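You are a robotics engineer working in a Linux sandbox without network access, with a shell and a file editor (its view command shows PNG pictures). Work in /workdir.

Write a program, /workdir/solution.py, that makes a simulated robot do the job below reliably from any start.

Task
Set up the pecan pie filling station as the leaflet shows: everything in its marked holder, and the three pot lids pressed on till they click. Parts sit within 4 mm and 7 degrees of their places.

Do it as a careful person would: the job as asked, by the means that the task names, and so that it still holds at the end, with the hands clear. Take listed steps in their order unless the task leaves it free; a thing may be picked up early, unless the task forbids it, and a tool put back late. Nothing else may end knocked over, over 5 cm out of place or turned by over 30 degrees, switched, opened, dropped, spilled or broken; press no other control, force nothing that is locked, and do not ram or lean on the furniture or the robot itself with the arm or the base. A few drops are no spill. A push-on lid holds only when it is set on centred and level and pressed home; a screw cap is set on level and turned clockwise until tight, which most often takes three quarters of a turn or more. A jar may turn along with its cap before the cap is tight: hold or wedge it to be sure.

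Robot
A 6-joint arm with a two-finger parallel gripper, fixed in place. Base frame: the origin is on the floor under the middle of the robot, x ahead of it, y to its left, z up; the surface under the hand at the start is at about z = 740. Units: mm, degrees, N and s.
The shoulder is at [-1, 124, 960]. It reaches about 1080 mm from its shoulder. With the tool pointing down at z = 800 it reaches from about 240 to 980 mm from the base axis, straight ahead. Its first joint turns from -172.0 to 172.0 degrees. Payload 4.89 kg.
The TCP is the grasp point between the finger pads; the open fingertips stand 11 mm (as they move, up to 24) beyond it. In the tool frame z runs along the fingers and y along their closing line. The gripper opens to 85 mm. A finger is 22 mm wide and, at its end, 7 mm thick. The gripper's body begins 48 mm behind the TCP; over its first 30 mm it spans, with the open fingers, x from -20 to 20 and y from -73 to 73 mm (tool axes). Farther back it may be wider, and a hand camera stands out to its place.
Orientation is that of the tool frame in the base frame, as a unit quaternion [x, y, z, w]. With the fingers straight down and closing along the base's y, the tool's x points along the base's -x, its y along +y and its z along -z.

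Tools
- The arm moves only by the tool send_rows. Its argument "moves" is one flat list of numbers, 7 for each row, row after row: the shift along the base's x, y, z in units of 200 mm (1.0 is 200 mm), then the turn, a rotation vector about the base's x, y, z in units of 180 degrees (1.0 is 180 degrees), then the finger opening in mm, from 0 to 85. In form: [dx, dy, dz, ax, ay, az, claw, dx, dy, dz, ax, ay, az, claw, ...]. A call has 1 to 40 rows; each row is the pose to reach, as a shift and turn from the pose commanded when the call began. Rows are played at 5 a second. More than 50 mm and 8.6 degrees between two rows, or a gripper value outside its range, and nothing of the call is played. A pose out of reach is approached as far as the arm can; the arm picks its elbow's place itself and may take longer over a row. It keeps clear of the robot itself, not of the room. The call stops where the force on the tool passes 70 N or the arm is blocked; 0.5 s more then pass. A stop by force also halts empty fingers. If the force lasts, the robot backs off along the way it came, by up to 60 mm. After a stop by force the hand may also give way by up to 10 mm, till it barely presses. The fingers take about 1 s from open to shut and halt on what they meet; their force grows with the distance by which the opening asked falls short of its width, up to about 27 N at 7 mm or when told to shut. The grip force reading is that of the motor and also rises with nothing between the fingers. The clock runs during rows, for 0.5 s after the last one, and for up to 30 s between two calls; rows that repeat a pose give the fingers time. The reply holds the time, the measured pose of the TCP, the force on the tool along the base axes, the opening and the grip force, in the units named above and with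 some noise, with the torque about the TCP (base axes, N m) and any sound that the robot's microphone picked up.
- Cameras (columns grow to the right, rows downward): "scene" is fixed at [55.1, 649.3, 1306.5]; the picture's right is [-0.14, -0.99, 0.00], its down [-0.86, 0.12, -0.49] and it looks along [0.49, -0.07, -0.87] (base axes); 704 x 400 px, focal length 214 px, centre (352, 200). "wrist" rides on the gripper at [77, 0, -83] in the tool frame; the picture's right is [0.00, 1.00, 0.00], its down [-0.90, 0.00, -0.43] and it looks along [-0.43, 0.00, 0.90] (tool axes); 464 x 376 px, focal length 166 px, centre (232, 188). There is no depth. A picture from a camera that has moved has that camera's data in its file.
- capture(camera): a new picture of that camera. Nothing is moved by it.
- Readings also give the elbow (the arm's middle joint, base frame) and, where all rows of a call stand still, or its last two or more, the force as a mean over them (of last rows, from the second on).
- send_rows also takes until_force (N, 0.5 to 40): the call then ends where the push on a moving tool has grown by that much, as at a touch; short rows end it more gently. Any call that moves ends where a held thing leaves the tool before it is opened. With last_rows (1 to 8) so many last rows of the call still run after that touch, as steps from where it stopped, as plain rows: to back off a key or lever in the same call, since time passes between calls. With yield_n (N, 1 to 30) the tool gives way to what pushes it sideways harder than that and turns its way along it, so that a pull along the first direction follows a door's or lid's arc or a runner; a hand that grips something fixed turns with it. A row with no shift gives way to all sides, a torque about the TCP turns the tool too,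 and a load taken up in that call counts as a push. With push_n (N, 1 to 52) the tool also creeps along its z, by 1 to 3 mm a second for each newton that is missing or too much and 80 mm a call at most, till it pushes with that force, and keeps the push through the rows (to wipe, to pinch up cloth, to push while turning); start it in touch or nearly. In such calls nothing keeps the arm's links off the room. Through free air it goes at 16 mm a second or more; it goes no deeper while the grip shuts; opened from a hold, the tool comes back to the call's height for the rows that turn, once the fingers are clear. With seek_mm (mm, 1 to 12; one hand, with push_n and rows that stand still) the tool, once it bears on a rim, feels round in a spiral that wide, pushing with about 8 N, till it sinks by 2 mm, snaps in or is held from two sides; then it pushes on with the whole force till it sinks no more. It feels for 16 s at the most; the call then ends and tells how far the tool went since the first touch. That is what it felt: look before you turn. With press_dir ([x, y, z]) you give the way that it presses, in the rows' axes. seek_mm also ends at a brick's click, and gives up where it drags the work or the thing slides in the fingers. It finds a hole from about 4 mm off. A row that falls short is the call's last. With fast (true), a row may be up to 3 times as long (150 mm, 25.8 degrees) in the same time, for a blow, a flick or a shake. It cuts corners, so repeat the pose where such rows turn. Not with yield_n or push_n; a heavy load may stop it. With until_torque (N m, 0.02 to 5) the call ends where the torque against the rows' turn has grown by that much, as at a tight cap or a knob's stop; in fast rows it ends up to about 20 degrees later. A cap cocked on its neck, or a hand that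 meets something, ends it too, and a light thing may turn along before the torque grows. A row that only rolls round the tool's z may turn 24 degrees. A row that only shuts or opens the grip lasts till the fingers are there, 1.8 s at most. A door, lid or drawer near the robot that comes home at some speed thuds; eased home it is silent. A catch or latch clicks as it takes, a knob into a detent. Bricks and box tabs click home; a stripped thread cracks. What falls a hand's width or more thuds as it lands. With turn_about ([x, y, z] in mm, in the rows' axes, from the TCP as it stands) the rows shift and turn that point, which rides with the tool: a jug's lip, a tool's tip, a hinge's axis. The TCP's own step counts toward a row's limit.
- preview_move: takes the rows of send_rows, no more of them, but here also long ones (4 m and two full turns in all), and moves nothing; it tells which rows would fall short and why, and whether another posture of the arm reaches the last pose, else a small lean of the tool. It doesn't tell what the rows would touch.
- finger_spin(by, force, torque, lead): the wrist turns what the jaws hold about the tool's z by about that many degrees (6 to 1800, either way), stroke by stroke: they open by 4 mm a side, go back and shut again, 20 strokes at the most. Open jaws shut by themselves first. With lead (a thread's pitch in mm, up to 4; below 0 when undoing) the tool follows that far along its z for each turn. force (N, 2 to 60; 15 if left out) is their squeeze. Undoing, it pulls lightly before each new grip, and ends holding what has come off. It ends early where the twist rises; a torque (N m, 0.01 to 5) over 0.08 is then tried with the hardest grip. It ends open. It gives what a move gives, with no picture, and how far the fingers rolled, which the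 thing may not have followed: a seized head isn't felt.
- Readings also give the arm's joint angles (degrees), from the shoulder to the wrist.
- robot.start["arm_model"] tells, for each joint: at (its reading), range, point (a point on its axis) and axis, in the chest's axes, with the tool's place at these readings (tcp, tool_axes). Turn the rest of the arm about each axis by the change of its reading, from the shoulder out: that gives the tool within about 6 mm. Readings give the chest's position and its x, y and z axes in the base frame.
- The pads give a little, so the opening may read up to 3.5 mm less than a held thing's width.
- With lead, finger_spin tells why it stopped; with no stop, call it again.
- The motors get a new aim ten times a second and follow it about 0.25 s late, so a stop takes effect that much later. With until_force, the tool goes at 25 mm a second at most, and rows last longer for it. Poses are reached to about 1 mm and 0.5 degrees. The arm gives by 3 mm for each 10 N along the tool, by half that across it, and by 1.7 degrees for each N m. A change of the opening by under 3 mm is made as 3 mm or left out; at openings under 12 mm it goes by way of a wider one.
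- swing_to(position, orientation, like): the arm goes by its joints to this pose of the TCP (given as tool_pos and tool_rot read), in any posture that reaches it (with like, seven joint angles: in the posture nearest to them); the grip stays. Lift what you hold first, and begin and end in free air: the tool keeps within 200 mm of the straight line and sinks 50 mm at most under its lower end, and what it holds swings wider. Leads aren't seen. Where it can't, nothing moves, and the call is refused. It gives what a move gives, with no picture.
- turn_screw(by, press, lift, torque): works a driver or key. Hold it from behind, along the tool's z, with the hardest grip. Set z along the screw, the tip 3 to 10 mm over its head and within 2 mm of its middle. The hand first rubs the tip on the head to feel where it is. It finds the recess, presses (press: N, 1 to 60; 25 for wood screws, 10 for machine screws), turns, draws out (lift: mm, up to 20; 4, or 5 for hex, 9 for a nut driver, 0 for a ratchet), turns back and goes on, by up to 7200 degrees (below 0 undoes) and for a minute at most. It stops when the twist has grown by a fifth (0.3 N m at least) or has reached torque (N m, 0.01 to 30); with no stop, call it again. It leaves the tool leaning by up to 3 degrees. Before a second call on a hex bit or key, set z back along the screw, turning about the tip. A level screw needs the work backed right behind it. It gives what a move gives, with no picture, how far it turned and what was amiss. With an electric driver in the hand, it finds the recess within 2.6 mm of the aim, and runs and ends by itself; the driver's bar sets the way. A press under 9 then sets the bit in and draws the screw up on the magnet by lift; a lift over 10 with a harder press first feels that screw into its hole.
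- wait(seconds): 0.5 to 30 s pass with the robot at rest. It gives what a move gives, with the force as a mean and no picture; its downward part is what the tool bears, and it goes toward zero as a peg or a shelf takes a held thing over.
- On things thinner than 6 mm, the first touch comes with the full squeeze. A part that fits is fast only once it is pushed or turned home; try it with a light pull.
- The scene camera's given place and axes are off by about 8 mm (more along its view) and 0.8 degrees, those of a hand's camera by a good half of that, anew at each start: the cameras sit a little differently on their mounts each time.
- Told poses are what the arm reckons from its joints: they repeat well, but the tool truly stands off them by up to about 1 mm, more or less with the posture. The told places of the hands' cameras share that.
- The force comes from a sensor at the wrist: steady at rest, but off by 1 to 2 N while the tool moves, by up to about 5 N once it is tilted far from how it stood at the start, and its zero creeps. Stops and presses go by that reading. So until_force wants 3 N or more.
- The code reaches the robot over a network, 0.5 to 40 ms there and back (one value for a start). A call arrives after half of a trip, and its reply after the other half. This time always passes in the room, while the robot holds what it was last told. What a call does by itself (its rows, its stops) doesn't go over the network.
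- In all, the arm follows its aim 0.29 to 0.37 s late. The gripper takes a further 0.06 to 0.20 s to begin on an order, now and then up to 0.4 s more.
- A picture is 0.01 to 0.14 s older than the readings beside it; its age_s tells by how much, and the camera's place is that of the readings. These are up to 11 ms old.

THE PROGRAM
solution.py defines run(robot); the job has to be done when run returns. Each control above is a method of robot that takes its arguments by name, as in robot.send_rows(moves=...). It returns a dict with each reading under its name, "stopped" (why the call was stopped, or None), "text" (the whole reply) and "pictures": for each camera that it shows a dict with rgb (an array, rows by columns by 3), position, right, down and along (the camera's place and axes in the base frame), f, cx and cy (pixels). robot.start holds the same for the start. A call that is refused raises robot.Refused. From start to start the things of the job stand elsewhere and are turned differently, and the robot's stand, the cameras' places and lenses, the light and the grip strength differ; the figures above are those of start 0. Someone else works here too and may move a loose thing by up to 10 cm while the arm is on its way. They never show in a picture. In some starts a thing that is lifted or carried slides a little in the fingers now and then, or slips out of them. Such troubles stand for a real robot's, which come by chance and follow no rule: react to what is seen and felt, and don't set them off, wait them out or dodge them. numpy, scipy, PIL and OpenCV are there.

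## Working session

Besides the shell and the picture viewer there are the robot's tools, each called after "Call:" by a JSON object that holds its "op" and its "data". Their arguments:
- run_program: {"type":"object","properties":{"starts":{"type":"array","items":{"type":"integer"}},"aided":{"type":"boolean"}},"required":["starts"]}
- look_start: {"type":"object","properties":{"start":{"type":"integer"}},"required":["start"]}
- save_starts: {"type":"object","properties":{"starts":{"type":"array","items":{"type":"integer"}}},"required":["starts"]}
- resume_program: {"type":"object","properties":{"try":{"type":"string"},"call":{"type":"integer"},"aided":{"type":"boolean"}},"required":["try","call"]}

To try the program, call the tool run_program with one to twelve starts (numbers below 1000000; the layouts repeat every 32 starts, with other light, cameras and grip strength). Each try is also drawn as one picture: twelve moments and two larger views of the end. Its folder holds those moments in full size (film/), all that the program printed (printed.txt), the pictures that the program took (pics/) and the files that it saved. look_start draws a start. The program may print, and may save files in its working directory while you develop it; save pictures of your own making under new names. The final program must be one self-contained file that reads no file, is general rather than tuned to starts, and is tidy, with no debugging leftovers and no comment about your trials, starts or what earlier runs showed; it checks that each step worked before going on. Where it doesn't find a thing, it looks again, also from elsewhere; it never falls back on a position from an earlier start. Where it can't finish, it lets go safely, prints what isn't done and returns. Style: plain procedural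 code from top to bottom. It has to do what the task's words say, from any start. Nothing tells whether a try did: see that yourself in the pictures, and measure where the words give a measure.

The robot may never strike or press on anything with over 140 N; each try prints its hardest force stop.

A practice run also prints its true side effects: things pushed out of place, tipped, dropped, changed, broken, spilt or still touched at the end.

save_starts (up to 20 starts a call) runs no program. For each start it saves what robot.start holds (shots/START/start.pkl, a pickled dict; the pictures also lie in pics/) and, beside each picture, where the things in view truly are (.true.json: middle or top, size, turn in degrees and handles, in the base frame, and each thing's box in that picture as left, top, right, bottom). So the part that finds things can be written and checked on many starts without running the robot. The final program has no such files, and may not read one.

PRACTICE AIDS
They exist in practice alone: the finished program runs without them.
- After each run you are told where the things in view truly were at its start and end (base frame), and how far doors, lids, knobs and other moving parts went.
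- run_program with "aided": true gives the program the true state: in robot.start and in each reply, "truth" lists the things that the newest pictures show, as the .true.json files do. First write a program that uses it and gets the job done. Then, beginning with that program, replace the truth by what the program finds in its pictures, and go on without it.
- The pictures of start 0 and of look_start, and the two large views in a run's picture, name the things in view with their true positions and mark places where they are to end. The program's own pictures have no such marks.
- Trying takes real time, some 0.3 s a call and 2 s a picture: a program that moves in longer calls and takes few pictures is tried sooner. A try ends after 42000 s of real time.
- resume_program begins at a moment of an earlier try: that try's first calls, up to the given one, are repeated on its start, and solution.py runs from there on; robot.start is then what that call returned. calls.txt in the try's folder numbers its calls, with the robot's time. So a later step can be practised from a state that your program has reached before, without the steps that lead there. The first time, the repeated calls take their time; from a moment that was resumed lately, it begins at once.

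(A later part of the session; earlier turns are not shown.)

```bash
cd /workdir && wc -l src/*.py && cat src/1_shapes.py src/2_arm.py
```

```text
  203 src/1_shapes.py
  223 src/2_arm.py
  212 src/3_camera.py
  201 src/4_find.py
  448 src/5_handle.py
  140 src/6_run.py
 1427 total
"""Sets up the pecan pie filling station: bowl, eggs, bottles, pots, lids and whisk, in the leaflet's order.

Every thing has a model. The model is found in the wrist camera's pictures by its colours, fitted there by its
edges, and used to keep the hand clear of it. Lengths are in mm, angles in degrees and forces in N.
"""
from itertools import islice, product
from types import SimpleNamespace as Record

import cv2
import numpy as np
from scipy.ndimage import gaussian_filter1d
from scipy.spatial.transform import Rotation

TABLE = 740.0
TRAY_TOP = TABLE + 11.6
UP = np.array([0.0, 0.0, 1.0])
AXIS = np.array([60.0, 0.0, 960.0])      # where the arm's first two joints cross
CAMERA = np.array([77.0, 0.0, -83.0])    # the wrist camera in the tool's axes

state = Record()


class Trouble(Exception):
    """A step did not work out."""


# ---------------------------------------------------------------- vectors

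def unit(v):
    v = np.asarray(v, float)
    return v / (np.linalg.norm(v, axis=-1, keepdims=True) + 1e-12)


def turn(axis, angle):
    return Rotation.from_rotvec(unit(axis) * np.radians(angle)).as_matrix()


def heading(angle):
    return np.array([np.cos(np.radians(angle)), np.sin(np.radians(angle)), 0.0])


def bearing(v):
    return np.degrees(np.arctan2(v[1], v[0]))


def between(a, b):
    return np.degrees(np.arccos(np.clip(unit(a) @ unit(b), -1, 1)))


def wrap(angle):
    return (angle + 180) % 360 - 180


def swing(a, b):
    """The shortest rotation that takes direction a to direction b."""
    return turn(np.cross(a, b), between(a, b))


def axes(z, x):
    z = unit(z)
    x = unit(x - z * (z @ x))
    return np.column_stack([x, np.cross(z, x), z])


def pointing_down(yaw, pitch=0.0):
    """The tool's axes with the fingers down, or pitched away from the camera's side."""
    return turn(UP, yaw) @ turn([0, 1, 0], 180 - pitch)


# ---------------------------------------------------------------- models

def turned(rows, at=(0, 0, 0)):
    """A solid of revolution from rows of radius, height and the colour of the stretch that begins there."""
    profile = np.array([row[:2] for row in rows], float)
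    size = profile.max(0)
    mirrored = profile - [[3, 0]] * (profile[:, :1] < 0.01)
    mask = np.zeros((int(size[1] * 4) + 240, int(size[0] * 4) + 120), np.uint8)
    cv2.fillPoly(mask, [np.round((mirrored + [0, 30]) * 64).astype(np.int32)], 1, shift=4)
    field = (cv2.distanceTransform(1 - mask, cv2.DIST_L2, 5) - cv2.distanceTransform(mask, cv2.DIST_L2, 5)) / 4
    return Record(profile=profile, colours=[row[2] for row in rows[:-1]], field=field, at=np.array(at, float),
                  middle=at + UP * size[1] / 2, span=np.hypot(size[0], size[1] / 2))


def ring(at, radius, height, colour, taper=0.0, wall=3.0):
    return turned([(radius - taper, 0, None), (radius - taper + wall, 0, colour), (radius + wall, height, colour),
                   (radius, height, colour), (radius - taper, 0, None)], at)


def slab(at, size, colour, lean=0.0):
    """A box whose top face, of that colour, has its middle at the given point."""
    rot = turn([1, 0, 0], lean)
    half = np.array(size) / 2
    return Record(profile=None, colour=colour, at=np.array(at, float), half=half, rot=rot,
                  middle=at - rot[:, 2] * half[2], span=np.linalg.norm(half))


def pot(label, filling):
    return [turned([(0, 0, None), (25, 0, 'clear'), (27, 3, 'clear'), (27, 44.2, label), (27, 66.5, 'clear'),
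                    (27, 69, 'clear'), (24.3, 74, 'clear'), (24.3, 84, filling), (0, 84, None)])]


def egg():
    s = -np.cos(np.linspace(0, np.pi, 25))
    radius = 21.1 * np.sqrt(1 - s * s) * (1 - 0.13 * s + 0.006 * s * s)
    return [turned([(r, 28.6 * (1 + z), 'shell') for r, z in zip(radius, s)])]


HOLDERS = {'bowl': ring((-110, 22, 0), 55.7, 6, 'black'),
           'egg 1': ring((18, -80, 0), 21.35, 13.8, 'grey', wall=2.55),
           'egg 2': ring((95, -80, 0), 21.35, 13.8, 'grey', wall=2.55),
           'egg 3': ring((172, -80, 0), 21.35, 13.8, 'grey', wall=2.55),
           'syrup': ring((50, 78, 0), 25, 22, 'brown'),
           'bourbon': ring((140, 78, 0), 18, 22, 'orange'),
           'sugar': ring((18, -5, 0), 28.2, 18, 'yellow'),
           'pecans': ring((95, -5, 0), 28.2, 18, 'green'),
           'chocolate': ring((172, -5, 0), 28.2, 18, 'blue'),
           'whisk': ring((-178, -88, 0), 12, 34, 'black')}

MODELS = {
    'tray': [slab((0, 0, 0), (418, 234, 12), 'white')] + list(HOLDERS.values()),
    'leaflet': [slab((0, -23, 131.5), (423, 296, 40), 'paper', lean=60.3), slab((0, 10, 12), (423, 180, 12), None)],
    'flat': [slab((0, 0, 3), (195, 60, 3), 'pulp')] + [ring((x, 0, 3), 21.5, 16, 'pulp', 5) for x in (-65, 0, 65)],
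    'bowl': [turned([(0, 0, None), (43, 0, 'mirror'), (57, 10, 'mirror'), (67, 25, 'mirror'), (75, 45, 'mirror'),
                     (82, 70, 'mirror'), (89.3, 75.3, 'mirror'), (83, 75.5, 'steel'), (0, 75.5, None)])],
    'egg': egg(),
    'cup': [HOLDERS['egg 1']],
    'syrup': [turned([(0, 0, None), (21.6, 0, 'syrup'), (24.1, 2, 'syrup'), (24.1, 29.3, 'cream'), (24.1, 87, 'syrup'),
                      (18.3, 95, 'syrup'), (10.2, 109, 'syrup'), (10.2, 121, None), (12.2, 121, 'cap'),
                      (12.2, 135, 'cap'), (0, 135, None)])],
    'bourbon': [turned([(0, 0, None), (14.7, 0, 'amber'), (16.8, 2, 'amber'), (16.8, 29.4, 'cream'),
                        (16.8, 64.6, 'amber'), (12.9, 78, 'amber'), (11.6, 82, 'amber'), (11.6, 98.7, 'black'),
                        (11.6, 111.5, 'black'), (0, 111.5, None)])],
    'sugar': pot('yellow', 'sugar'),
    'pecans': pot('green', 'pecans'),
    'chocolate': pot('blue', 'chocolate'),
    'lid': [turned([(0, 0, None), (28.7, 0, 'red'), (28.7, 14, 'red'), (0, 14, None)])],
    'whisk': [turned([(0, 0, None), (8.4, 0, 'black'), (10.6, 3, 'black'), (10.6, 93, 'mirror'),
                      (10, 107.4, 'mirror'), (7.2, 110.4, None), (0, 110.4, None)]),
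              turned([(0, 0, None), (5.5, 0, 'wire'), (15, 39, 'wire'), (26, 84, 'wire'), (20, 106, 'wire'),
                      (0, 116, None)], (0, 0, 111))]}

FIXTURES = ('tray', 'leaflet', 'flat')
EGG_BALL = 20.5    # the radius on which a standing egg rolls


def new_thing(kind, pos, rot):
    return Record(kind=kind, pos=np.array(pos, float), rot=np.array(rot, float), place=None, measured=False)


def part_distance(part, points):
    """How far points in the thing's own axes lie outside one of its parts."""
    if part.profile is None:
        beyond = np.abs((points - part.middle) @ part.rot) - part.half
        return np.linalg.norm(np.maximum(beyond, 0), axis=1) + np.minimum(beyond.max(1), 0)
    points = points - part.at
    row, column = (points[:, 2] + 30) * 4, np.hypot(points[:, 0], points[:, 1]) * 4
    i = np.clip(row + 0.5, 0, part.field.shape[0] - 1).astype(int)
    j = np.minimum(column + 0.5, part.field.shape[1] - 1).astype(int)
    return part.field[i, j] + np.maximum(np.hypot(row - i, column - j) - 1, 0) / 4


def distance(points, things, limit):
    """How far each point lies from the nearest of the things, up to a limit."""
    flat = points.reshape(-1, 3)
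    result = np.full(len(flat), float(limit))
    if not len(flat):
        return result.reshape(points.shape[:-1])
    low, high, square = flat.min(0), flat.max(0), (flat * flat).sum(1)
    for thing in things:
        for part in MODELS[thing.kind]:
            middle, span = thing.pos + thing.rot @ part.middle, part.span + limit
            if np.linalg.norm(middle - np.clip(middle, low, high)) < span:
                near = np.flatnonzero(square - 2 * flat @ middle < span * span - middle @ middle)
                result[near] = np.minimum(result[near], part_distance(part, (flat[near] - thing.pos) @ thing.rot))
    return result.reshape(points.shape[:-1])


def on_profile(part, t, angle):
    """Points of a solid of revolution; t counts along the rows of its profile."""
    rows = np.arange(len(part.profile))
    r, z = np.interp(t, rows, part.profile[:, 0]), np.interp(t, rows, part.profile[:, 1])
    return part.at + np.column_stack([r * np.cos(angle), r * np.sin(angle), z])


def skin(thing, step=6.0):
    """Points all over a round thing."""
    points = []
    for part in MODELS[thing.kind]:
        run = np.r_[0, np.cumsum(np.hypot(*np.diff(part.profile, axis=0).T))]
        t = np.r_[np.arange(len(run)), np.interp(np.arange(0, run[-1], step * 1.5), run, np.arange(len(run)))]
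        count = int(part.profile[:, 0].max() * 6.3 / step / 4 + 1) * 4
        points.append(on_profile(part, np.repeat(t, count), np.tile(np.arange(count) * 2 * np.pi / count, len(t))))
    return thing.pos + np.vstack(points) @ thing.rot.T


def middle_of(thing):
    return thing.pos + thing.rot @ MODELS[thing.kind][0].middle


def tilt_of(thing):
    return between(thing.rot[:, 2], UP)


# ---------------------------------------------------------------- the hand and the arm

def fingertip(opening):
    """How far the fingertips stand beyond the TCP."""
    return np.interp(opening, [0, 30, 43, 55, 70, 85], [24.2, 23.5, 22.2, 20.2, 16.5, 11])


def hand_boxes(opening):
    """The hand as boxes in the tool's axes: lower corner, upper corner and the room that each one wants."""
    tip, y = fingertip(opening), opening / 2
    finger = [((-11, y, tip - 12), (11, y + 7.5, tip), 1.5), ((-11, y, tip - 38), (11, y + 12, tip - 12), 2.5),
              ((-14, y, tip - 48), (14, y + 20, tip - 38), 4), ((-20, y - 6, -55), (20, y + 31, tip - 48), 5),
              ((-20, 30, -100), (20, max(y + 31, 62), -55), 5)]
    other = [((a[0], -b[1], a[2]), (b[0], -a[1], b[2]), room) for a, b, room in finger]
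    return finger + other + [((-20, -42, -80), (20, 42, -48), 4), ((-36, -42, -200), (36, 42, -80), 6),
                             ((-56, -17, -122), (-32, 17, -85), 6), ((36, -10, -130), (66, 10, -105), 6),
                             ((63, -15, -118), (99, 15, -85), 6)]


def hand_points(opening):
    """Points on the hand's faces in the tool's axes, and the room that each one wants."""
    opening = round(opening)
    if opening not in state.hands:
        points, rooms = [], []
        for low, high, room in hand_boxes(opening):
            lines = [np.linspace(a, b, int((b - a) / (3.5 * room)) + 2) for a, b in zip(low, high)]
            grid = np.stack(np.meshgrid(*lines), -1).reshape(-1, 3)
            grid = grid[(np.isclose(grid, low) | np.isclose(grid, high)).any(1)]
            points.append(grid)
            rooms.append(np.full(len(grid), room))
        state.hands[opening] = np.vstack(points), np.concatenate(rooms)
    return state.hands[opening]


def posture(pos, rot):
    """The last joint's angle, the nearness to the arm's limits and points along the arm; None if out of reach."""
    tool = rot[:, 2]
    wrist = pos - 242 * tool - AXIS
    if np.hypot(*wrist[:2]) < 230:
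        return None
    out = heading(bearing(wrist) - np.degrees(np.arcsin(133.3 / np.hypot(*wrist[:2]))))
    side = np.array([-out[1], out[0], 0])
    droop = np.arctan2(-tool @ out, -tool[2])
    link = np.cos(droop) * out - np.sin(droop) * UP
    knuckle = wrist - 99.7 * link
    x, z = knuckle @ out, knuckle[2]
    if x < 168 or np.hypot(x, z) > 812 or abs(tool @ side) > 0.92:
        return None
    bend = np.arccos((x * x + z * z - 425 ** 2 - 392.2 ** 2) / (2 * 425 * 392.2))
    lift = np.arctan2(x, z) - np.arctan2(392.2 * np.sin(bend), 425 + 392.2 * np.cos(bend))
    roll = np.degrees(np.arctan2(rot[:, 0] @ np.cross(link, tool), rot[:, 0] @ -link))
    if abs(roll) > 170 or np.degrees(lift) < -13 or not -60 < np.degrees(lift + bend - droop) < 265:
        return None
    elbow, end = 425 * (np.sin(lift) * out + np.cos(lift) * UP), x * out + z * UP
    points = [*np.linspace(elbow, end, 6), (end + knuckle) / 2, knuckle, knuckle + 20 * side, wrist, wrist + 50 * tool]
    return Record(roll=roll, strain=max(abs(roll) - 120, 210 - x, 0) / 6, points=AXIS + points)


def clearance(poses, opening, things, load=None, limit=25.0):
    """For each pose, the room to spare round the arm, the hand and its load (points in the tool's axes)."""
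    arms = [posture(*pose) for pose in poses]
    result = np.full(len(poses), -999.0)
    able = [i for i, arm in enumerate(arms) if arm]
    if able:
        points, rooms = hand_points(opening)
        if load is not None:
            points, rooms = np.vstack([points, load]), np.r_[rooms, np.zeros(len(load))]
        hand = np.array([poses[i][0] + points @ poses[i][1].T for i in able])
        arm = np.array([arms[i].points for i in able])
        gaps = np.minimum(distance(hand, things, limit + 6) - rooms, 8 * (hand[..., 2] - TABLE - rooms + 0.5))
        arm_gaps = np.minimum(distance(arm, things, limit + 70), arm[..., 2] - TABLE) - 70
        result[able] = np.minimum(np.minimum(gaps.min(1), arm_gaps.min(1)), limit)
    return result


def yaw_of(rot):
    return bearing(-(swing(rot[:, 2], -UP) @ rot)[:, 0])


def line(start, end, step=45.0, angle=7.5, curved=False):
    """Poses from one pose to another, straight or curving round the robot, in steps of at most that size."""
    (p0, r0), (p1, r1) = start, end
    yaw, roll = yaw_of(r0), wrap(yaw_of(r1) - yaw_of(r0))
    sweep = wrap(bearing(p1 - AXIS) - bearing(p0 - AXIS)) * curved
    count = int(max(np.linalg.norm(p1 - p0) / step, max(abs(roll), between(r0[:, 2], r1[:, 2])) / angle)) + 1
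    while True:
        poses = [(AXIS + turn(UP, sweep * f) @ ((p0 - AXIS) * (1 - f) + turn(UP, -sweep) @ (p1 - AXIS) * f),
                  swing(-UP, r0[:, 2] * (1 - f) + r1[:, 2] * f) @ pointing_down(yaw + roll * f))
                 for f in np.arange(count + 1) / count]
        if all(np.linalg.norm(a[0] - b[0]) <= step and np.trace(a[1].T @ b[1]) >= 1 + 2 * np.cos(np.radians(angle))
               for a, b in zip(poses, poses[1:])):
            return poses[1:]
        count += count // 5 + 1


def note(reply):
    """Keeps the readings of a reply; a held thing goes along with the tool."""
    state.reply = reply
    heard = [row for row in reply['text'].split('\n') if row.startswith('heard')]
    state.clicks += any('snap' in row or 'click' in row for row in heard)
    state.tool = np.array(reply['tool_pos'], float), Rotation.from_quat(reply['tool_rot']).as_matrix()
    if state.held:
        pos, rot = state.tool
        state.held.pos, state.held.rot = pos + rot @ state.in_hand[0], rot @ state.in_hand[1]


def rows_for(poses):
    """The rows for these poses; the turns count on past half a turn."""
    pos, rot = state.aim
    rows, last = [], np.zeros(3)
    for p, r in poses:
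        spin = Rotation.from_matrix(r @ rot.T).as_rotvec() / np.pi
        last = spin if np.linalg.norm(spin - last) < 1 else spin - 2 * unit(spin)
        rows += [*(p - pos) / 200, *last, state.opening]
    return [float(value) for value in rows]


def play(poses, opening=None, **options):
    """Sends the tool through the poses. Returns why it was stopped, or None."""
    state.opening = state.opening if opening is None else opening
    for first in range(0, len(poses), 40):
        note(state.robot.send_rows(moves=rows_for(poses[first:first + 40]), **options))
        stopped = state.reply['stopped'] or ('a pose was out of reach' if 'out of reach' in state.reply['text'] else '')
        state.aim = state.tool if stopped else poses[first:first + 40][-1]
        if state.held and ('left the tool' in stopped or state.reply['opening'] < state.opening + 1.2):
            state.lost, state.held = state.held, None
            raise Trouble('it slipped out of the fingers')
        if stopped:
            return stopped
    return None


def move(poses):
    stopped = play(poses + poses[-1:])
    if stopped:
        raise Trouble('the arm was stopped: ' + stopped)


def shift(by, step=20.0):
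    move(line(state.aim, (state.aim[0] + by, state.aim[1]), step=step))


def set_fingers(opening):
    if opening != state.opening and play([state.aim] * 2, opening):
        raise Trouble('the fingers were stopped')


def others(*but):
    return [thing for thing in state.things if not any(thing is one for one in but)]


def load_points():
    return (skin(state.held) - state.tool[0]) @ state.tool[1] if state.held else None


def lifted(pose, height):
    """A pose raised to a height, and drawn in or out as far as the arm needs for that."""
    pos, rot = pose
    out = heading(bearing(pos - AXIS))
    for by in (0, -20, 20, -45, 45, -80, 80, -130, 130):
        above = np.r_[pos[:2], height] + by * out
        if posture(above, rot) and posture(above + 0.3 * by * out, rot):
            return above, rot
    return pose


def detours(start, goal):
    """Yields the corners of ways between two poses: direct, or up, across and down, lowest first."""
    yield [start, goal]
    yaw = yaw_of(start[1]) + wrap(yaw_of(goal[1]) - yaw_of(start[1])) / 2
    for rise in (0, 20, 40, 60, 90, 120, 160, 200, 250, 300):
        height = max(start[0][2], goal[0][2]) + rise
        first, last = lifted(start, height), lifted(goal, height)
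        yield [start, first, last, goal]
        middle = ((first[0] + last[0]) / 2 - AXIS)[:2]
        middle = np.r_[AXIS[:2] + unit(middle) * np.clip(np.hypot(*middle), 480, 760), height]
        for half_turn in (0, 180):
            yield [start, first, (middle, pointing_down(yaw + half_turn)), last, goal]


def through(corners, step, angle):
    return [pose for a, b in zip(corners, corners[1:]) if not (np.allclose(a[0], b[0]) and np.allclose(a[1], b[1]))
            for pose in line(a, b, step, angle, curved=True)] or corners[-1:]


def within_reach(poses):
    """Asks the robot whether its arm can follow these poses."""
    sparse = poses[::-(len(poses) // 40 + 1)][::-1]
    return 'fall short' not in state.robot.preview_move(moves=rows_for(sparse))['text']


def route(goal):
    """The lowest way to a pose that keeps well clear of everything, or else the clearest; None if there is none."""
    things, load, opening = others(state.held), load_points(), state.reply['opening']
    ends = [state.aim, goal]
    end_gaps = clearance(ends, opening, things, load)
    best, best_gap = None, -3.0
    for corners in detours(*ends):
        rows = through(corners, 35 if state.held else 46, 8.2)
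        arms = [posture(*pose) for pose in rows]
        if not all(arms) or any(abs(a.roll - b.roll) > 40 for a, b in zip(arms, arms[1:])):
            continue
        poses = through(corners, 14, 6)
        wanted = np.full(len(poses), 20.0)
        for end, gap in zip(ends, end_gaps):
            away = np.array([np.hypot(*(p - end[0])[:2]) + 1.5 * between(r[:, 0], end[1][:, 0]) for p, r in poses])
            wanted = np.minimum(wanted, np.clip(gap, -6, 3) - 1 + away / 3)
        gap = (clearance(poses, opening, things, load) - wanted).min(initial=0)
        if gap > best_gap and within_reach(rows):
            best, best_gap = rows, gap
            if gap >= 0:
                break
    return best


def travel(goal):
    poses = route(goal)
    if poses is None:
        state.shunned.append(goal)
        raise Trouble('there is no clear way for the arm')
    move(poses)
```

```bash
cd /workdir && cat src/3_camera.py
```

```text
# ---------------------------------------------------------------- the wrist camera

def take_view():
    picture = state.robot.capture(camera='wrist')['pictures']['wrist']
    return new_view(picture, state.tool, state.reply['opening'])


def new_view(picture, tool, opening):
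    """A picture with its camera's data, its colours for finding edges, and its tints against the table's wood."""
    rgb = picture['rgb'].astype(np.float32)
    logs = np.log(cv2.GaussianBlur(rgb, (0, 0), 0.6) + 12)
    tints = np.dstack([logs.mean(2), logs[..., 0] - logs[..., 1], logs[..., 2] - logs[..., 1]])
    wood = (np.abs(tints - [5.1, 0.2, -0.33]) < [0.6, 0.13, 0.2]).all(2)
    if wood.mean() > 0.03:
        state.wood = np.median(tints[wood], axis=0)
    frame = np.column_stack([picture[name] for name in ('right', 'down', 'along')])
    return Record(lab=cv2.cvtColor(rgb / 255, cv2.COLOR_RGB2Lab) * np.float32([0.45, 1, 1]),
                  tints=(tints - state.wood).astype(np.float32), maps={}, tool=tool, opening=opening,
                  pos=np.array(picture['position'], float), rot=Rotation.from_matrix(frame).as_matrix(),
                  f=picture['f'], centre=np.array([picture['cx'], picture['cy']]) - 0.5)


def camera(view):
    """Where the camera truly was: its told pose, corrected by the fitted mount."""
    return (view.pos + view.rot @ state.mount[:3],
            view.rot @ Rotation.from_rotvec(np.radians(state.mount[3:])).as_matrix())


def project(view, points):
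    eye, rot = camera(view)
    seen = (points - eye) @ rot
    return seen[..., :2] / np.maximum(seen[..., 2:], 0.01) * view.f + view.centre


def pixels(image, places):
    """The image's values at these places, which may lie between pixels; nothing outside it."""
    places = np.clip(places, -9, 9999).astype(np.float32)
    return cv2.remap(image, places[..., 0], places[..., 1], cv2.INTER_LINEAR)


def behind_hand(view, points, margin):
    pos, rot = view.tool
    eye = (camera(view)[0] - pos) @ rot
    rays = (points - pos) @ rot - eye
    hidden = np.zeros(len(points), bool)
    for low, high, _ in hand_boxes(view.opening)[:-2]:
        a, b = (np.array(low) - margin - eye) / (rays + 1e-9), (np.array(high) + margin - eye) / (rays + 1e-9)
        hidden |= np.maximum(np.minimum(a, b).max(1), 0) < np.minimum(np.maximum(a, b).min(1), 1)
    return hidden


def in_sight(view, points, thing, itself=None):
    """Which points of a thing the camera sees: in the picture, and behind neither the hand nor any thing."""
    places = project(view, points)
    seen = (places > 4).all(1) & (places < 2 * view.centre - 4).all(1) & ~behind_hand(view, points, 1.5)
    steps = np.r_[np.arange(1.5, 40, 1.5), np.arange(40, 200, 6)]
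    rays = camera(view)[0] - points[seen]
    along = points[seen, None] + np.minimum(steps, np.linalg.norm(rays, axis=1)[:, None])[..., None] * unit(rays)[:, None]
    rest = [one for one in others(thing, itself) if one is not state.held or np.allclose(view.tool[0], state.tool[0])]
    seen[seen] = (distance(along, [thing], 1).min(1) > -0.7) & (distance(along[:, 3:], rest, 1).min(1) > 0)
    return seen


def viewpoints(target, reach, yaw, slope, aside):
    """Poses that show a point so far aside of the picture's middle, the nearest to the wanted yaw and slope first."""
    options = []
    for swerve, steep, farther in product(range(-180, 180, 10 if reach < 100 else 20), (25, 35, 45, 55, 65, 77, 88),
                                          (1.0, 1.2, 1.6, 2.0)):
        rot = pointing_down(yaw + swerve, 64.5 + aside - steep)
        eye = target + reach * farther * (UP * np.sin(np.radians(steep))
                                          - heading(yaw + swerve) * np.cos(np.radians(steep)))
        cost = abs(swerve) / 30 + abs(steep - slope) / 10 + 5 * (farther - 1)
        options.append((cost, eye - rot @ CAMERA, rot))
    return [option[1:] for option in sorted(options, key=lambda option: option[0])]


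def look(target, reach, yaw, slope, lowest=TABLE + 40, subject=None, taken=()):
    """Takes a picture of a point from about that distance, direction and slope.

    Nothing may stand before the subject, and the direction is none of those of the views taken."""
    opening, room, aside = (20, 7, 22) if reach < 100 else (85, 16, 12.5)
    poses = [pose for pose in viewpoints(target, reach, yaw, slope, aside) if lowest < pose[0][2] < 1160
             and all(abs(pose[1][:, 1] @ view.tool[1][:, 1]) < 0.85 for view in taken)]
    if subject:
        eyes = np.array([pos + rot @ CAMERA for pos, rot in poses])
        sights = np.linspace(target + 30 * unit(eyes - target), eyes, 16)
        poses = [pose for pose, gap in zip(poses, distance(sights, others(subject), 20).min(0)) if gap > 10]
    if opening < state.opening:
        set_fingers(opening)
    for first in range(0, len(poses), 20):
        batch = poses[first:first + 20]
        for pose, gap in zip(batch, clearance(batch, opening, others())):
            way = route(pose) if gap > room else None
            if way:
                move(way)
                set_fingers(opening)
                return take_view()
    raise Trouble('there is no place to look from')


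# ---------------------------------------------------------------- fitting a model to the edges in pictures

FAINT = {None: 0.0, 'wire': 0.0, 'clear': 0.3, 'sugar': 0.3, 'pecans': 0.3, 'chocolate': 0.3}


def slab_outline(part, eye, step):
    """Rows of a point, the edge's direction and its weight, along the top face's sides that turn from the eye."""
    rows = []
    for across, along in ((0, 1), (1, 0)):
        for side in (-1, 1):
            middle, way = part.at + side * part.half[across] * part.rot[:, across], part.rot[:, along]
            if part.colour and side * unit(eye - middle) @ part.rot[:, across] < 0.1:
                rows += [np.r_[middle + run * way, way, 1] for run in np.arange(5 - part.half[along],
                                                                                part.half[along] - 5, 2 * step)]
    return rows


def round_outline(part, eye, step):
    """Such rows for a round part: where its surface turns from the eye, and where it changes colour."""
    eye = eye - part.at
    away, side = np.hypot(*eye[:2]) + 1e-6, np.arctan2(eye[1], eye[0])
    r, z = part.profile.T
    dr, dz = np.diff(r), np.diff(z)
    offset = r[:-1] * dz + dr * (eye[2] - z[:-1])
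    weights = [FAINT.get(colour, 1.0) for colour in part.colours]
    rows = []
    for i, colour in enumerate(part.colours):
        if weights[i] and abs(offset[i]) < abs(dz[i]) * away:
            count = int(np.hypot(dr[i], dz[i]) / step) + 1
            angles = side + np.repeat([-1, 1], count) * np.arccos(offset[i] / dz[i] / away)
            points = on_profile(part, i + np.tile(np.arange(count) + 0.5, 2) / count, angles)
            ways = unit(np.column_stack([dr[i] * np.cos(angles), dr[i] * np.sin(angles), np.full(2 * count, dz[i])]))
            rows.append(np.column_stack([points, ways, np.full(2 * count, weights[i])]))
        if r[i] > 1 and max(weights[i - 1], weights[i]):
            angles = np.arange(0, 2 * np.pi, step / r[i])
            before, after = (dz[k] * away * np.cos(angles) > offset[k] for k in (i - 1, i))
            angles = side + angles[(before != after) | (before & (colour != part.colours[i - 1]))]
            rows.append(np.column_stack([on_profile(part, np.full(len(angles), i), angles), -np.sin(angles),
                                         np.cos(angles), 0 * angles, 0 * angles + max(weights[i - 1], weights[i])]))
    return rows


def outline(thing, view, itself=None):
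    """The points where a thing should show an edge, the edges' normals in the picture, and their weights."""
    eye = (camera(view)[0] - thing.pos) @ thing.rot
    rows = [np.zeros((0, 7))]
    for part in MODELS[thing.kind]:
        step = 2 * np.linalg.norm(eye - part.middle) / view.f
        rows += (slab_outline if part.profile is None else round_outline)(part, eye, step)
    rows = np.vstack(rows)
    sideways = np.linalg.norm(np.cross(rows[:, 3:6], unit(rows[:, :3] - eye)), axis=1)
    points = thing.pos + rows[:, :3] @ thing.rot.T
    keep = in_sight(view, points, thing, itself) & (sideways > 0.2)
    points, ways = points[keep], rows[keep, 3:6] @ thing.rot.T
    normals = unit(project(view, points + 0.1 * ways) - project(view, points)) @ [[0, 1], [-1, 0]]
    return points, normals, (rows[:, 6] * sideways)[keep]


def edge_offsets(view, places, normals, width):
    """How far along each normal the strongest edge lies, and whether there is one."""
    steps = np.arange(-width - 1, width + 1.01, 0.25)
    across = places[:, None] + steps[:, None] * normals[:, None]
    values = sum(pixels(view.lab, across + k * (normals @ [[0, 1], [-1, 0]])[:, None]) for k in (-1, 0, 1)) / 3
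    strength = 4 * np.linalg.norm(gaussian_filter1d(values, 2.2, axis=1, order=1), axis=2)
    peaks = (strength[:, 4:-4] >= strength[:, 3:-5]) & (strength[:, 4:-4] > strength[:, 5:-3])
    merit = peaks * strength[:, 4:-4] * (1 - 0.5 * (steps[4:-4] / width) ** 2)
    rows, best = np.arange(len(places)), merit.argmax(1) + 4
    a, b, c = (strength[rows, best + k] for k in (-1, 0, 1))
    return steps[best] + np.clip((a - c) / (2 * (a - 2 * b + c) - 1e-9), -1, 1) / 4, merit.max(1) > 1.3


def fit(thing, views, freedom, widths=(4, 2.5, 1.5, 1.5), frame=np.eye(3), pivot=None, mount=(0, 0), itself=None):
    """Moves a thing, and if asked the camera's mount, till its outline lies on the edges in the views.

    Freedom is how far it may be expected to shift along and turn about the frame's axes. Returns the share of the
    outline that found an edge, and the length of outline in sight."""
    spread = np.r_[freedom, np.repeat(mount, 3)].astype(float)
    gone = np.zeros(12)
    for width in widths:
        centre = middle_of(thing) if pivot is None else pivot
        slopes, offsets, weights, total = [np.zeros((0, 12))], [[]], [[]], 1e-6
        for view in views:
            points, normals, weight = outline(thing, view, itself)
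            if len(points) < 6:
                continue
            places = project(view, points)
            offset, found = edge_offsets(view, places, normals, width)
            eye, rot = camera(view)
            pull = np.column_stack([normals * view.f, -(normals * (places - view.centre)).sum(1)]) @ rot.T
            depth = (points - eye) @ rot[:, 2]
            coarse = np.maximum(1, 0.8 * view.f / depth)
            pull /= (depth * coarse)[:, None]
            slopes.append(np.hstack([pull @ frame, np.radians(np.cross(points - centre, pull)) @ frame,
                                     -pull @ view.rot, -np.radians(np.cross(points - eye, pull)) @ rot]))
            offsets.append(offset / coarse)
            weights.append(weight * found)
            total += weight.sum()
        slopes, offsets, weights = np.vstack(slopes) * spread, np.concatenate(offsets), np.concatenate(weights)
        change = np.zeros(12)
        for scale in (width, width / 2, width / 3, width / 4, width / 4):
            trust = weights / (1 + ((offsets - slopes @ change) / scale) ** 2)
            change = np.linalg.solve(slopes.T @ (slopes * trust[:, None]) + np.eye(12), slopes.T @ (trust * offsets) - gone)
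        gone += change
        left = np.abs(offsets - slopes @ change)
        share, error = weights[left < 0.7].sum() / total, weights @ np.minimum(left, 0.7) / (weights.sum() + 1e-6)
        change *= spread
        spin = Rotation.from_rotvec(frame @ np.radians(change[3:6])).as_matrix()
        thing.pos, thing.rot = centre + spin @ (thing.pos - centre) + frame @ change[:3], spin @ thing.rot
        state.mount = state.mount + change[6:]
    return share, total, error
```

```bash
cd /workdir && cat src/4_find.py
```

```text
# ---------------------------------------------------------------- finding a model by its colours

# Log brightness, red against green and blue against green, each relative to the wood; then how far they may stray.
COLOURS = {'wood': (0.0, 0.0, 0.0, 0.55, 0.07, 0.12), 'plain': (0.05, -0.01, 0.0, 0.5, 0.08, 0.1),
           'white': (0.3, -0.16, 0.22, 0.35, 0.08, 0.11),
           'paper': (0.1, -0.13, 0.19, 0.35, 0.07, 0.09), 'pulp': (-0.08, -0.125, 0.19, 0.35, 0.06, 0.08),
           'steel': (-0.1, -0.17, 0.28, 0.6, 0.07, 0.09), 'wire': (-0.15, -0.09, 0.14, 0.45, 0.07, 0.11),
           'grey': (-0.45, -0.15, 0.25, 0.4, 0.07, 0.1), 'black': (-1.05, -0.11, 0.22, 0.65, 0.11, 0.14),
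           'red': (-0.3, 0.62, 0.17, 0.5, 0.28, 0.18), 'orange': (-0.65, 0.34, -0.15, 0.45, 0.16, 0.22),
           'yellow': (-0.5, 0.07, -0.7, 0.5, 0.15, 0.4), 'green': (-0.7, -0.42, -0.07, 0.5, 0.22, 0.22),
           'blue': (-0.7, -0.33, 0.58, 0.5, 0.19, 0.22), 'brown': (-1.0, 0.0, 0.15, 0.5, 0.1, 0.12),
           'shell': (-0.15, 0.16, -0.12, 0.45, 0.09, 0.14), 'amber': (-0.55, 0.33, -0.33, 0.5, 0.16, 0.22),
           'syrup': (-1.0, 0.07, 0.04, 0.5, 0.13, 0.2), 'cream': (0.0, -0.02, 0.04, 0.35, 0.11, 0.17),
           'cap': (0.3, -0.16, 0.22, 0.35, 0.09, 0.12), 'sugar': (0.0, 0.05, -0.12, 0.25, 0.07, 0.1),
           'pecans': (-0.7, 0.3, 0.0, 0.45, 0.17, 0.18), 'chocolate': (-0.95, 0.07, 0.18, 0.5, 0.13, 0.15)}
SUNLIT = {'wood': [(0.27, -0.1, 0.05, 0.2, 0.1, 0.12), (0.45, -0.19, 0.22, 0.12, 0.08, 0.15)],
          'shell': [(0.12, 0.09, -0.1, 0.15, 0.07, 0.12)], 'red': [(0.0, 0.36, 0.22, 0.3, 0.17, 0.13)]}

# For each kind: its telling colour, the step of the search, and the tilts at which it can rest.
SEARCH = {'tray': ('white', 14, (0,)), 'leaflet': ('paper', 20, (0,)), 'flat': ('pulp', 10, (0,)),
          'bowl': ('steel', 12, (0,)), 'egg': ('shell', 8, (98, 0)), 'whisk': ('black', 7, (86,)),
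          'syrup': ('cap', 7, (0, 90)), 'bourbon': ('black', 7, (0, 90)), 'lid': ('red', 8, (0,)),
          'sugar': ('yellow', 8, (0, 90)), 'pecans': ('green', 8, (0, 90)), 'chocolate': ('blue', 8, (0, 90))}


def colour_map(view, colour):
    """How much each pixel looks like a colour, and beside that whether the hand leaves it free."""
    if not view.maps:
        eye, rot = camera(view)
        height, width = view.tints.shape[:2]
        grid = np.stack(np.meshgrid(np.arange(1.5, width, 4), np.arange(1.5, height, 4)), -1)
        rays = np.dstack([(grid - view.centre) / view.f, np.ones(grid.shape[:2])]).reshape(-1, 3) @ rot.T
        free = ~behind_hand(view, eye + 400 * rays, 3).reshape(grid.shape[:2])
        view.maps['free'] = cv2.resize(np.float32(free), (width, height))
    if colour not in view.maps:
        shades = np.float32([COLOURS[colour]] + SUNLIT.get(colour, []))
        stray = np.min([(((view.tints - shade[:3]) / shade[3:]) ** 2).sum(2) for shade in shades], axis=0)
        view.maps[colour] = np.dstack([view.maps['free'] / (1 + stray ** 2), view.maps['free']])
    return view.maps[colour]


def patches(thing):
    """For each colour, points of a thing that have it, with their normals; 'wood' is the table round it."""
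    found = {}
    for part in MODELS[thing.kind]:
        if part.profile is None:
            if not part.colour:
                continue
            grid = np.array([(x, y, 0) for x in (-0.94, -0.5, 0, 0.5, 0.94) for y in (-0.9, -0.3, 0.3, 0.9)])
            points = part.at + grid * part.half @ part.rot.T
            found.setdefault(part.colour, []).append(np.hstack([points, np.tile(part.rot[:, 2], (len(grid), 1))]))
            continue
        for i, (colour, (dr, dz)) in enumerate(zip(part.colours, np.diff(part.profile, axis=0))):
            if colour in COLOURS and np.hypot(dr, dz) > (2 if thing.kind == 'egg' else 3.5):
                count = 4 if thing.kind == 'egg' else 6 if thing.kind in FIXTURES else 24 if thing.kind == 'bowl' else 12
                angles = 2 * np.pi * (np.arange(count) + i / 2) / count
                normals = unit(np.column_stack([dz * np.cos(angles), dz * np.sin(angles), np.full(count, -dr)]))
                inset = min(0.3, 4 / np.hypot(dr, dz))
                points = on_profile(part, i + np.resize([inset, 1 - inset, inset, 0.5], count), angles)
                found.setdefault(colour, []).append(np.hstack([points, normals]))
    found = {colour: np.vstack(rows) for colour, rows in found.items()}
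    found = {colour: (thing.pos + rows[:, :3] @ thing.rot.T, rows[:, 3:] @ thing.rot.T) for colour, rows in found.items()}
    fixture = thing.kind in FIXTURES
    body = np.vstack([points for points, _ in found.values()]) if fixture else skin(thing)
    low, high = body.min(0) - (26 if fixture else 14), body.max(0) + (26 if fixture else 14)
    ways = np.array([heading(angle) for angle in range(0, 360, 15 if fixture else 30)])
    edge = np.clip(1.6 * ways, -1, 1) if fixture or tilt_of(thing) > 1 else ways
    found['wood'] = (low + high + edge * (high - low)) / 2 * [1, 1, 0] + TABLE * UP, unit(UP + ways * min(1, (body[:, 2].max() - TABLE) / 80) ** 2)
    return {colour: (points[normals[:, 2] > -0.4], normals[normals[:, 2] > -0.4])
            for colour, (points, normals) in found.items()}


def colour_share(colour, points, normals, views):
    """For each row of points, how much of what the views see of them has the colour."""
    sums = np.tile([0.002, 0.03], (len(points), 1)) * points.shape[1]
    for first in range(0, len(points), 4000):
        rows = slice(first, first + 4000)
        for view in views:
            facing = np.einsum('ijk,ijk->ij', normals[rows], unit(camera(view)[0] - points[rows]))
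            values = pixels(colour_map(view, colour), project(view, points[rows]))
            sums[rows] += np.einsum('ij,ijk->ik', np.maximum(facing - 0.1, 0), values)
    return sums[:, 0] / sums[:, 1]


def colour_scores(groups, spots, views):
    """How well the views bear out the patches when they are put at each spot (x, y, yaw)."""
    cos, sin = np.cos(np.radians(spots[:, 2:])), np.sin(np.radians(spots[:, 2:]))
    shares = {}
    for colour, pair in groups.items():
        points, normals = (np.dstack([cos * v[:, 0] - sin * v[:, 1], sin * v[:, 0] + cos * v[:, 1], 0 * cos + v[:, 2]])
                           for v in pair)
        points[..., :2] += spots[:, None, :2]
        shares[colour] = colour_share(colour, points, normals, views)
    wood = 0.25 + 0.75 * shares.pop('wood', 1.0)
    return wood * np.exp(np.log(0.03 + np.array(list(shares.values()))).mean(0))


def find_table(views):
    """The outline of the table top, from where the views show wood at its height."""
    lines = np.arange(-1300.0, 1300, 10)
    grid = np.stack(np.meshgrid(lines, lines, [TABLE]), -1).reshape(-1, 1, 3)
    wood = colour_share('plain', grid, 0 * grid + UP, views).reshape(len(lines), -1) > 0.4
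    wood = cv2.morphologyEx(np.uint8(wood), cv2.MORPH_OPEN, np.ones((3, 3)))
    _, labels, sizes, _ = cv2.connectedComponentsWithStats(cv2.dilate(wood, np.ones((7, 7))))
    if len(sizes) < 2:
        return None
    top = (labels == 1 + sizes[1:, 4].argmax()) & (wood > 0)
    corners = cv2.boxPoints(cv2.minAreaRect(np.float32(grid.reshape(len(lines), -1, 3)[top][:, :2])))
    return cv2.convexHull(corners)[:, 0].astype(float)


def inside_table(points):
    """How far points lie within the table's outline."""
    sides = unit(np.roll(state.table, -1, axis=0) - state.table)
    offsets = points[..., None, :2] - state.table
    return (sides[:, 0] * offsets[..., 1] - sides[:, 1] * offsets[..., 0]).min(-1)


def guesses(kind, tilt, floor, views, around, radius):
    """Yields poses of a kind that rests at this tilt and height, the likeliest by colour first, with their scores."""
    key, step, _ = SEARCH[kind]
    model = new_thing(kind, UP * floor, turn([0, 1, 0], tilt))
    if kind not in FIXTURES:
        model.pos[2] += floor - skin(model)[:, 2].min()
    symmetric = tilt == 0 and kind not in FIXTURES
    model.pos[:2] -= patches(model)[key][0].mean(0)[:2] * (not symmetric)
    groups = patches(model)
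    rough = {colour: groups[colour] for colour in (key, 'wood')} if kind in FIXTURES else groups

    lines = np.arange(-radius, radius + 1, step)
    spots = np.stack(np.meshgrid(around[0] + lines, around[1] + lines, [0]), -1).reshape(-1, 3)
    spots = spots[(np.hypot(*(spots[:, :2] - around[:2]).T) <= radius) & (inside_table(spots) > -25)]
    spots = spots[distance(spots + (floor + 6) * UP, [one for one in state.things if one.kind != 'flat'], 1) > 0]
    core = np.array([heading(angle) for angle in range(0, 360, 90)]) * (30 if kind in FIXTURES else step)
    core = {key: groups[key] if symmetric else (core + groups[key][0][:, 2].mean() * UP, 0 * core + UP)}
    spots = spots[colour_scores(core, spots, views) > 0.13]
    spots = np.vstack([spots + [0, 0, yaw] for yaw in range(0, 360, 360 if symmetric else 45 if kind == 'egg' else 15)])
    scores = colour_scores(rough, spots, views)

    fine = np.stack(np.meshgrid(range(-2, 3), range(-2, 3), [0] if symmetric else range(-2, 3)), -1).reshape(-1, 3)
    rounds = [(rough, 0.4, 4), (groups, 0.35, 1.5), (groups, 0.12, 0.6)]
    while scores.max(initial=0) > 0.1:
        spot, score = spots[scores.argmax()], scores.max()
        alike = (np.abs(wrap(spots[:, 2] - spot[2])) < 100) | (kind in ('egg', 'flat'))
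        scores[(np.hypot(*(spots - spot)[:, :2].T) < 4 * step) & alike] = 0
        for used, along, round_ in rounds:
            near = spot + fine * [along * step, along * step, round_]
            spot = near[colour_scores(used, near, views).argmax()]
        spin = turn(UP, spot[2])
        yield score, new_thing(kind, spin @ model.pos + [spot[0], spot[1], 0], spin @ model.rot)


def settle(thing, views, widths=(4, 3, 2, 1.5, 1.5)):
    """Fits a thing that rests on the table; an egg may stand in the flat or lie and point any way."""
    if thing.kind != 'egg':
        upright = tilt_of(thing) < 1 and thing.kind not in FIXTURES
        return fit(thing, views, [5, 5, 0, 0, 0, 0 if upright else 5], widths)
    tries = []
    yaw, standing = bearing(thing.rot[:, 2]), [(0, 0), (0, 180)] if middle_of(thing)[2] > TABLE + 25 else []
    for angle, tilt in [(angle, 98) for angle in range(0, 360, 60)] + standing:
        trial = new_thing('egg', thing.pos, turn(UP, yaw + angle) @ turn([0, 1, 0], tilt))
        trial.pos += middle_of(thing) - middle_of(trial)
        tries.append((fit(trial, views, [4, 4, 2.5, 12, 12, 20], widths, itself=thing), trial))
    result, best = max(tries, key=lambda one: one[0][0] - one[0][2])
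    thing.pos, thing.rot = best.pos, best.rot
    return result


def search(kind, views, around, radius, count=1, fallen=False):
    """Up to so many things of a kind that the views show and that are not known yet, the surest first."""
    tilts = SEARCH[kind][2] if fallen or kind == 'egg' else SEARCH[kind][2][:1]
    floors = (TRAY_TOP,) if kind == 'tray' else (TABLE, TRAY_TOP + 6) if fallen else (TABLE,)
    found, rated = [], []
    for tilt, floor in product(tilts, floors):
        floor += 3.5 * (kind == 'egg' and tilt == 0)
        for score, thing in islice(guesses(kind, tilt, floor, views, around, radius), 30):
            if len(found) == count and found[-1].merit > 1.1 * score:
                break
            if overlaps(thing, state.things):
                continue
            share, length, error = settle(thing, views)
            if floor > TRAY_TOP and kind != 'egg':
                share, length, error = fit(thing, views, [5, 5, 5, 8, 8, 8])
            colour = colour_scores(patches(thing), np.zeros((1, 3)), views)[0]
            thing.merit = colour ** 0.5 * share * (1.2 - error) * min(1, length / 30)
            rated.append(thing)
            found = []
            for one in sorted(rated, key=lambda one: -one.merit):
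                if one.merit > 0.15 and len(found) < count and not overlaps(one, state.things + found):
                    found.append(one)
    return found


def overlaps(thing, things):
    """Whether a thing would lie deep inside any of these."""
    if thing.kind in FIXTURES:
        points = patches(thing)[SEARCH[thing.kind][0]][0]
        return distance(points, [one for one in things if one.kind in FIXTURES], 20).min() < 8
    return distance(np.vstack([skin(thing), middle_of(thing)]), things, 1).min() < -7
```

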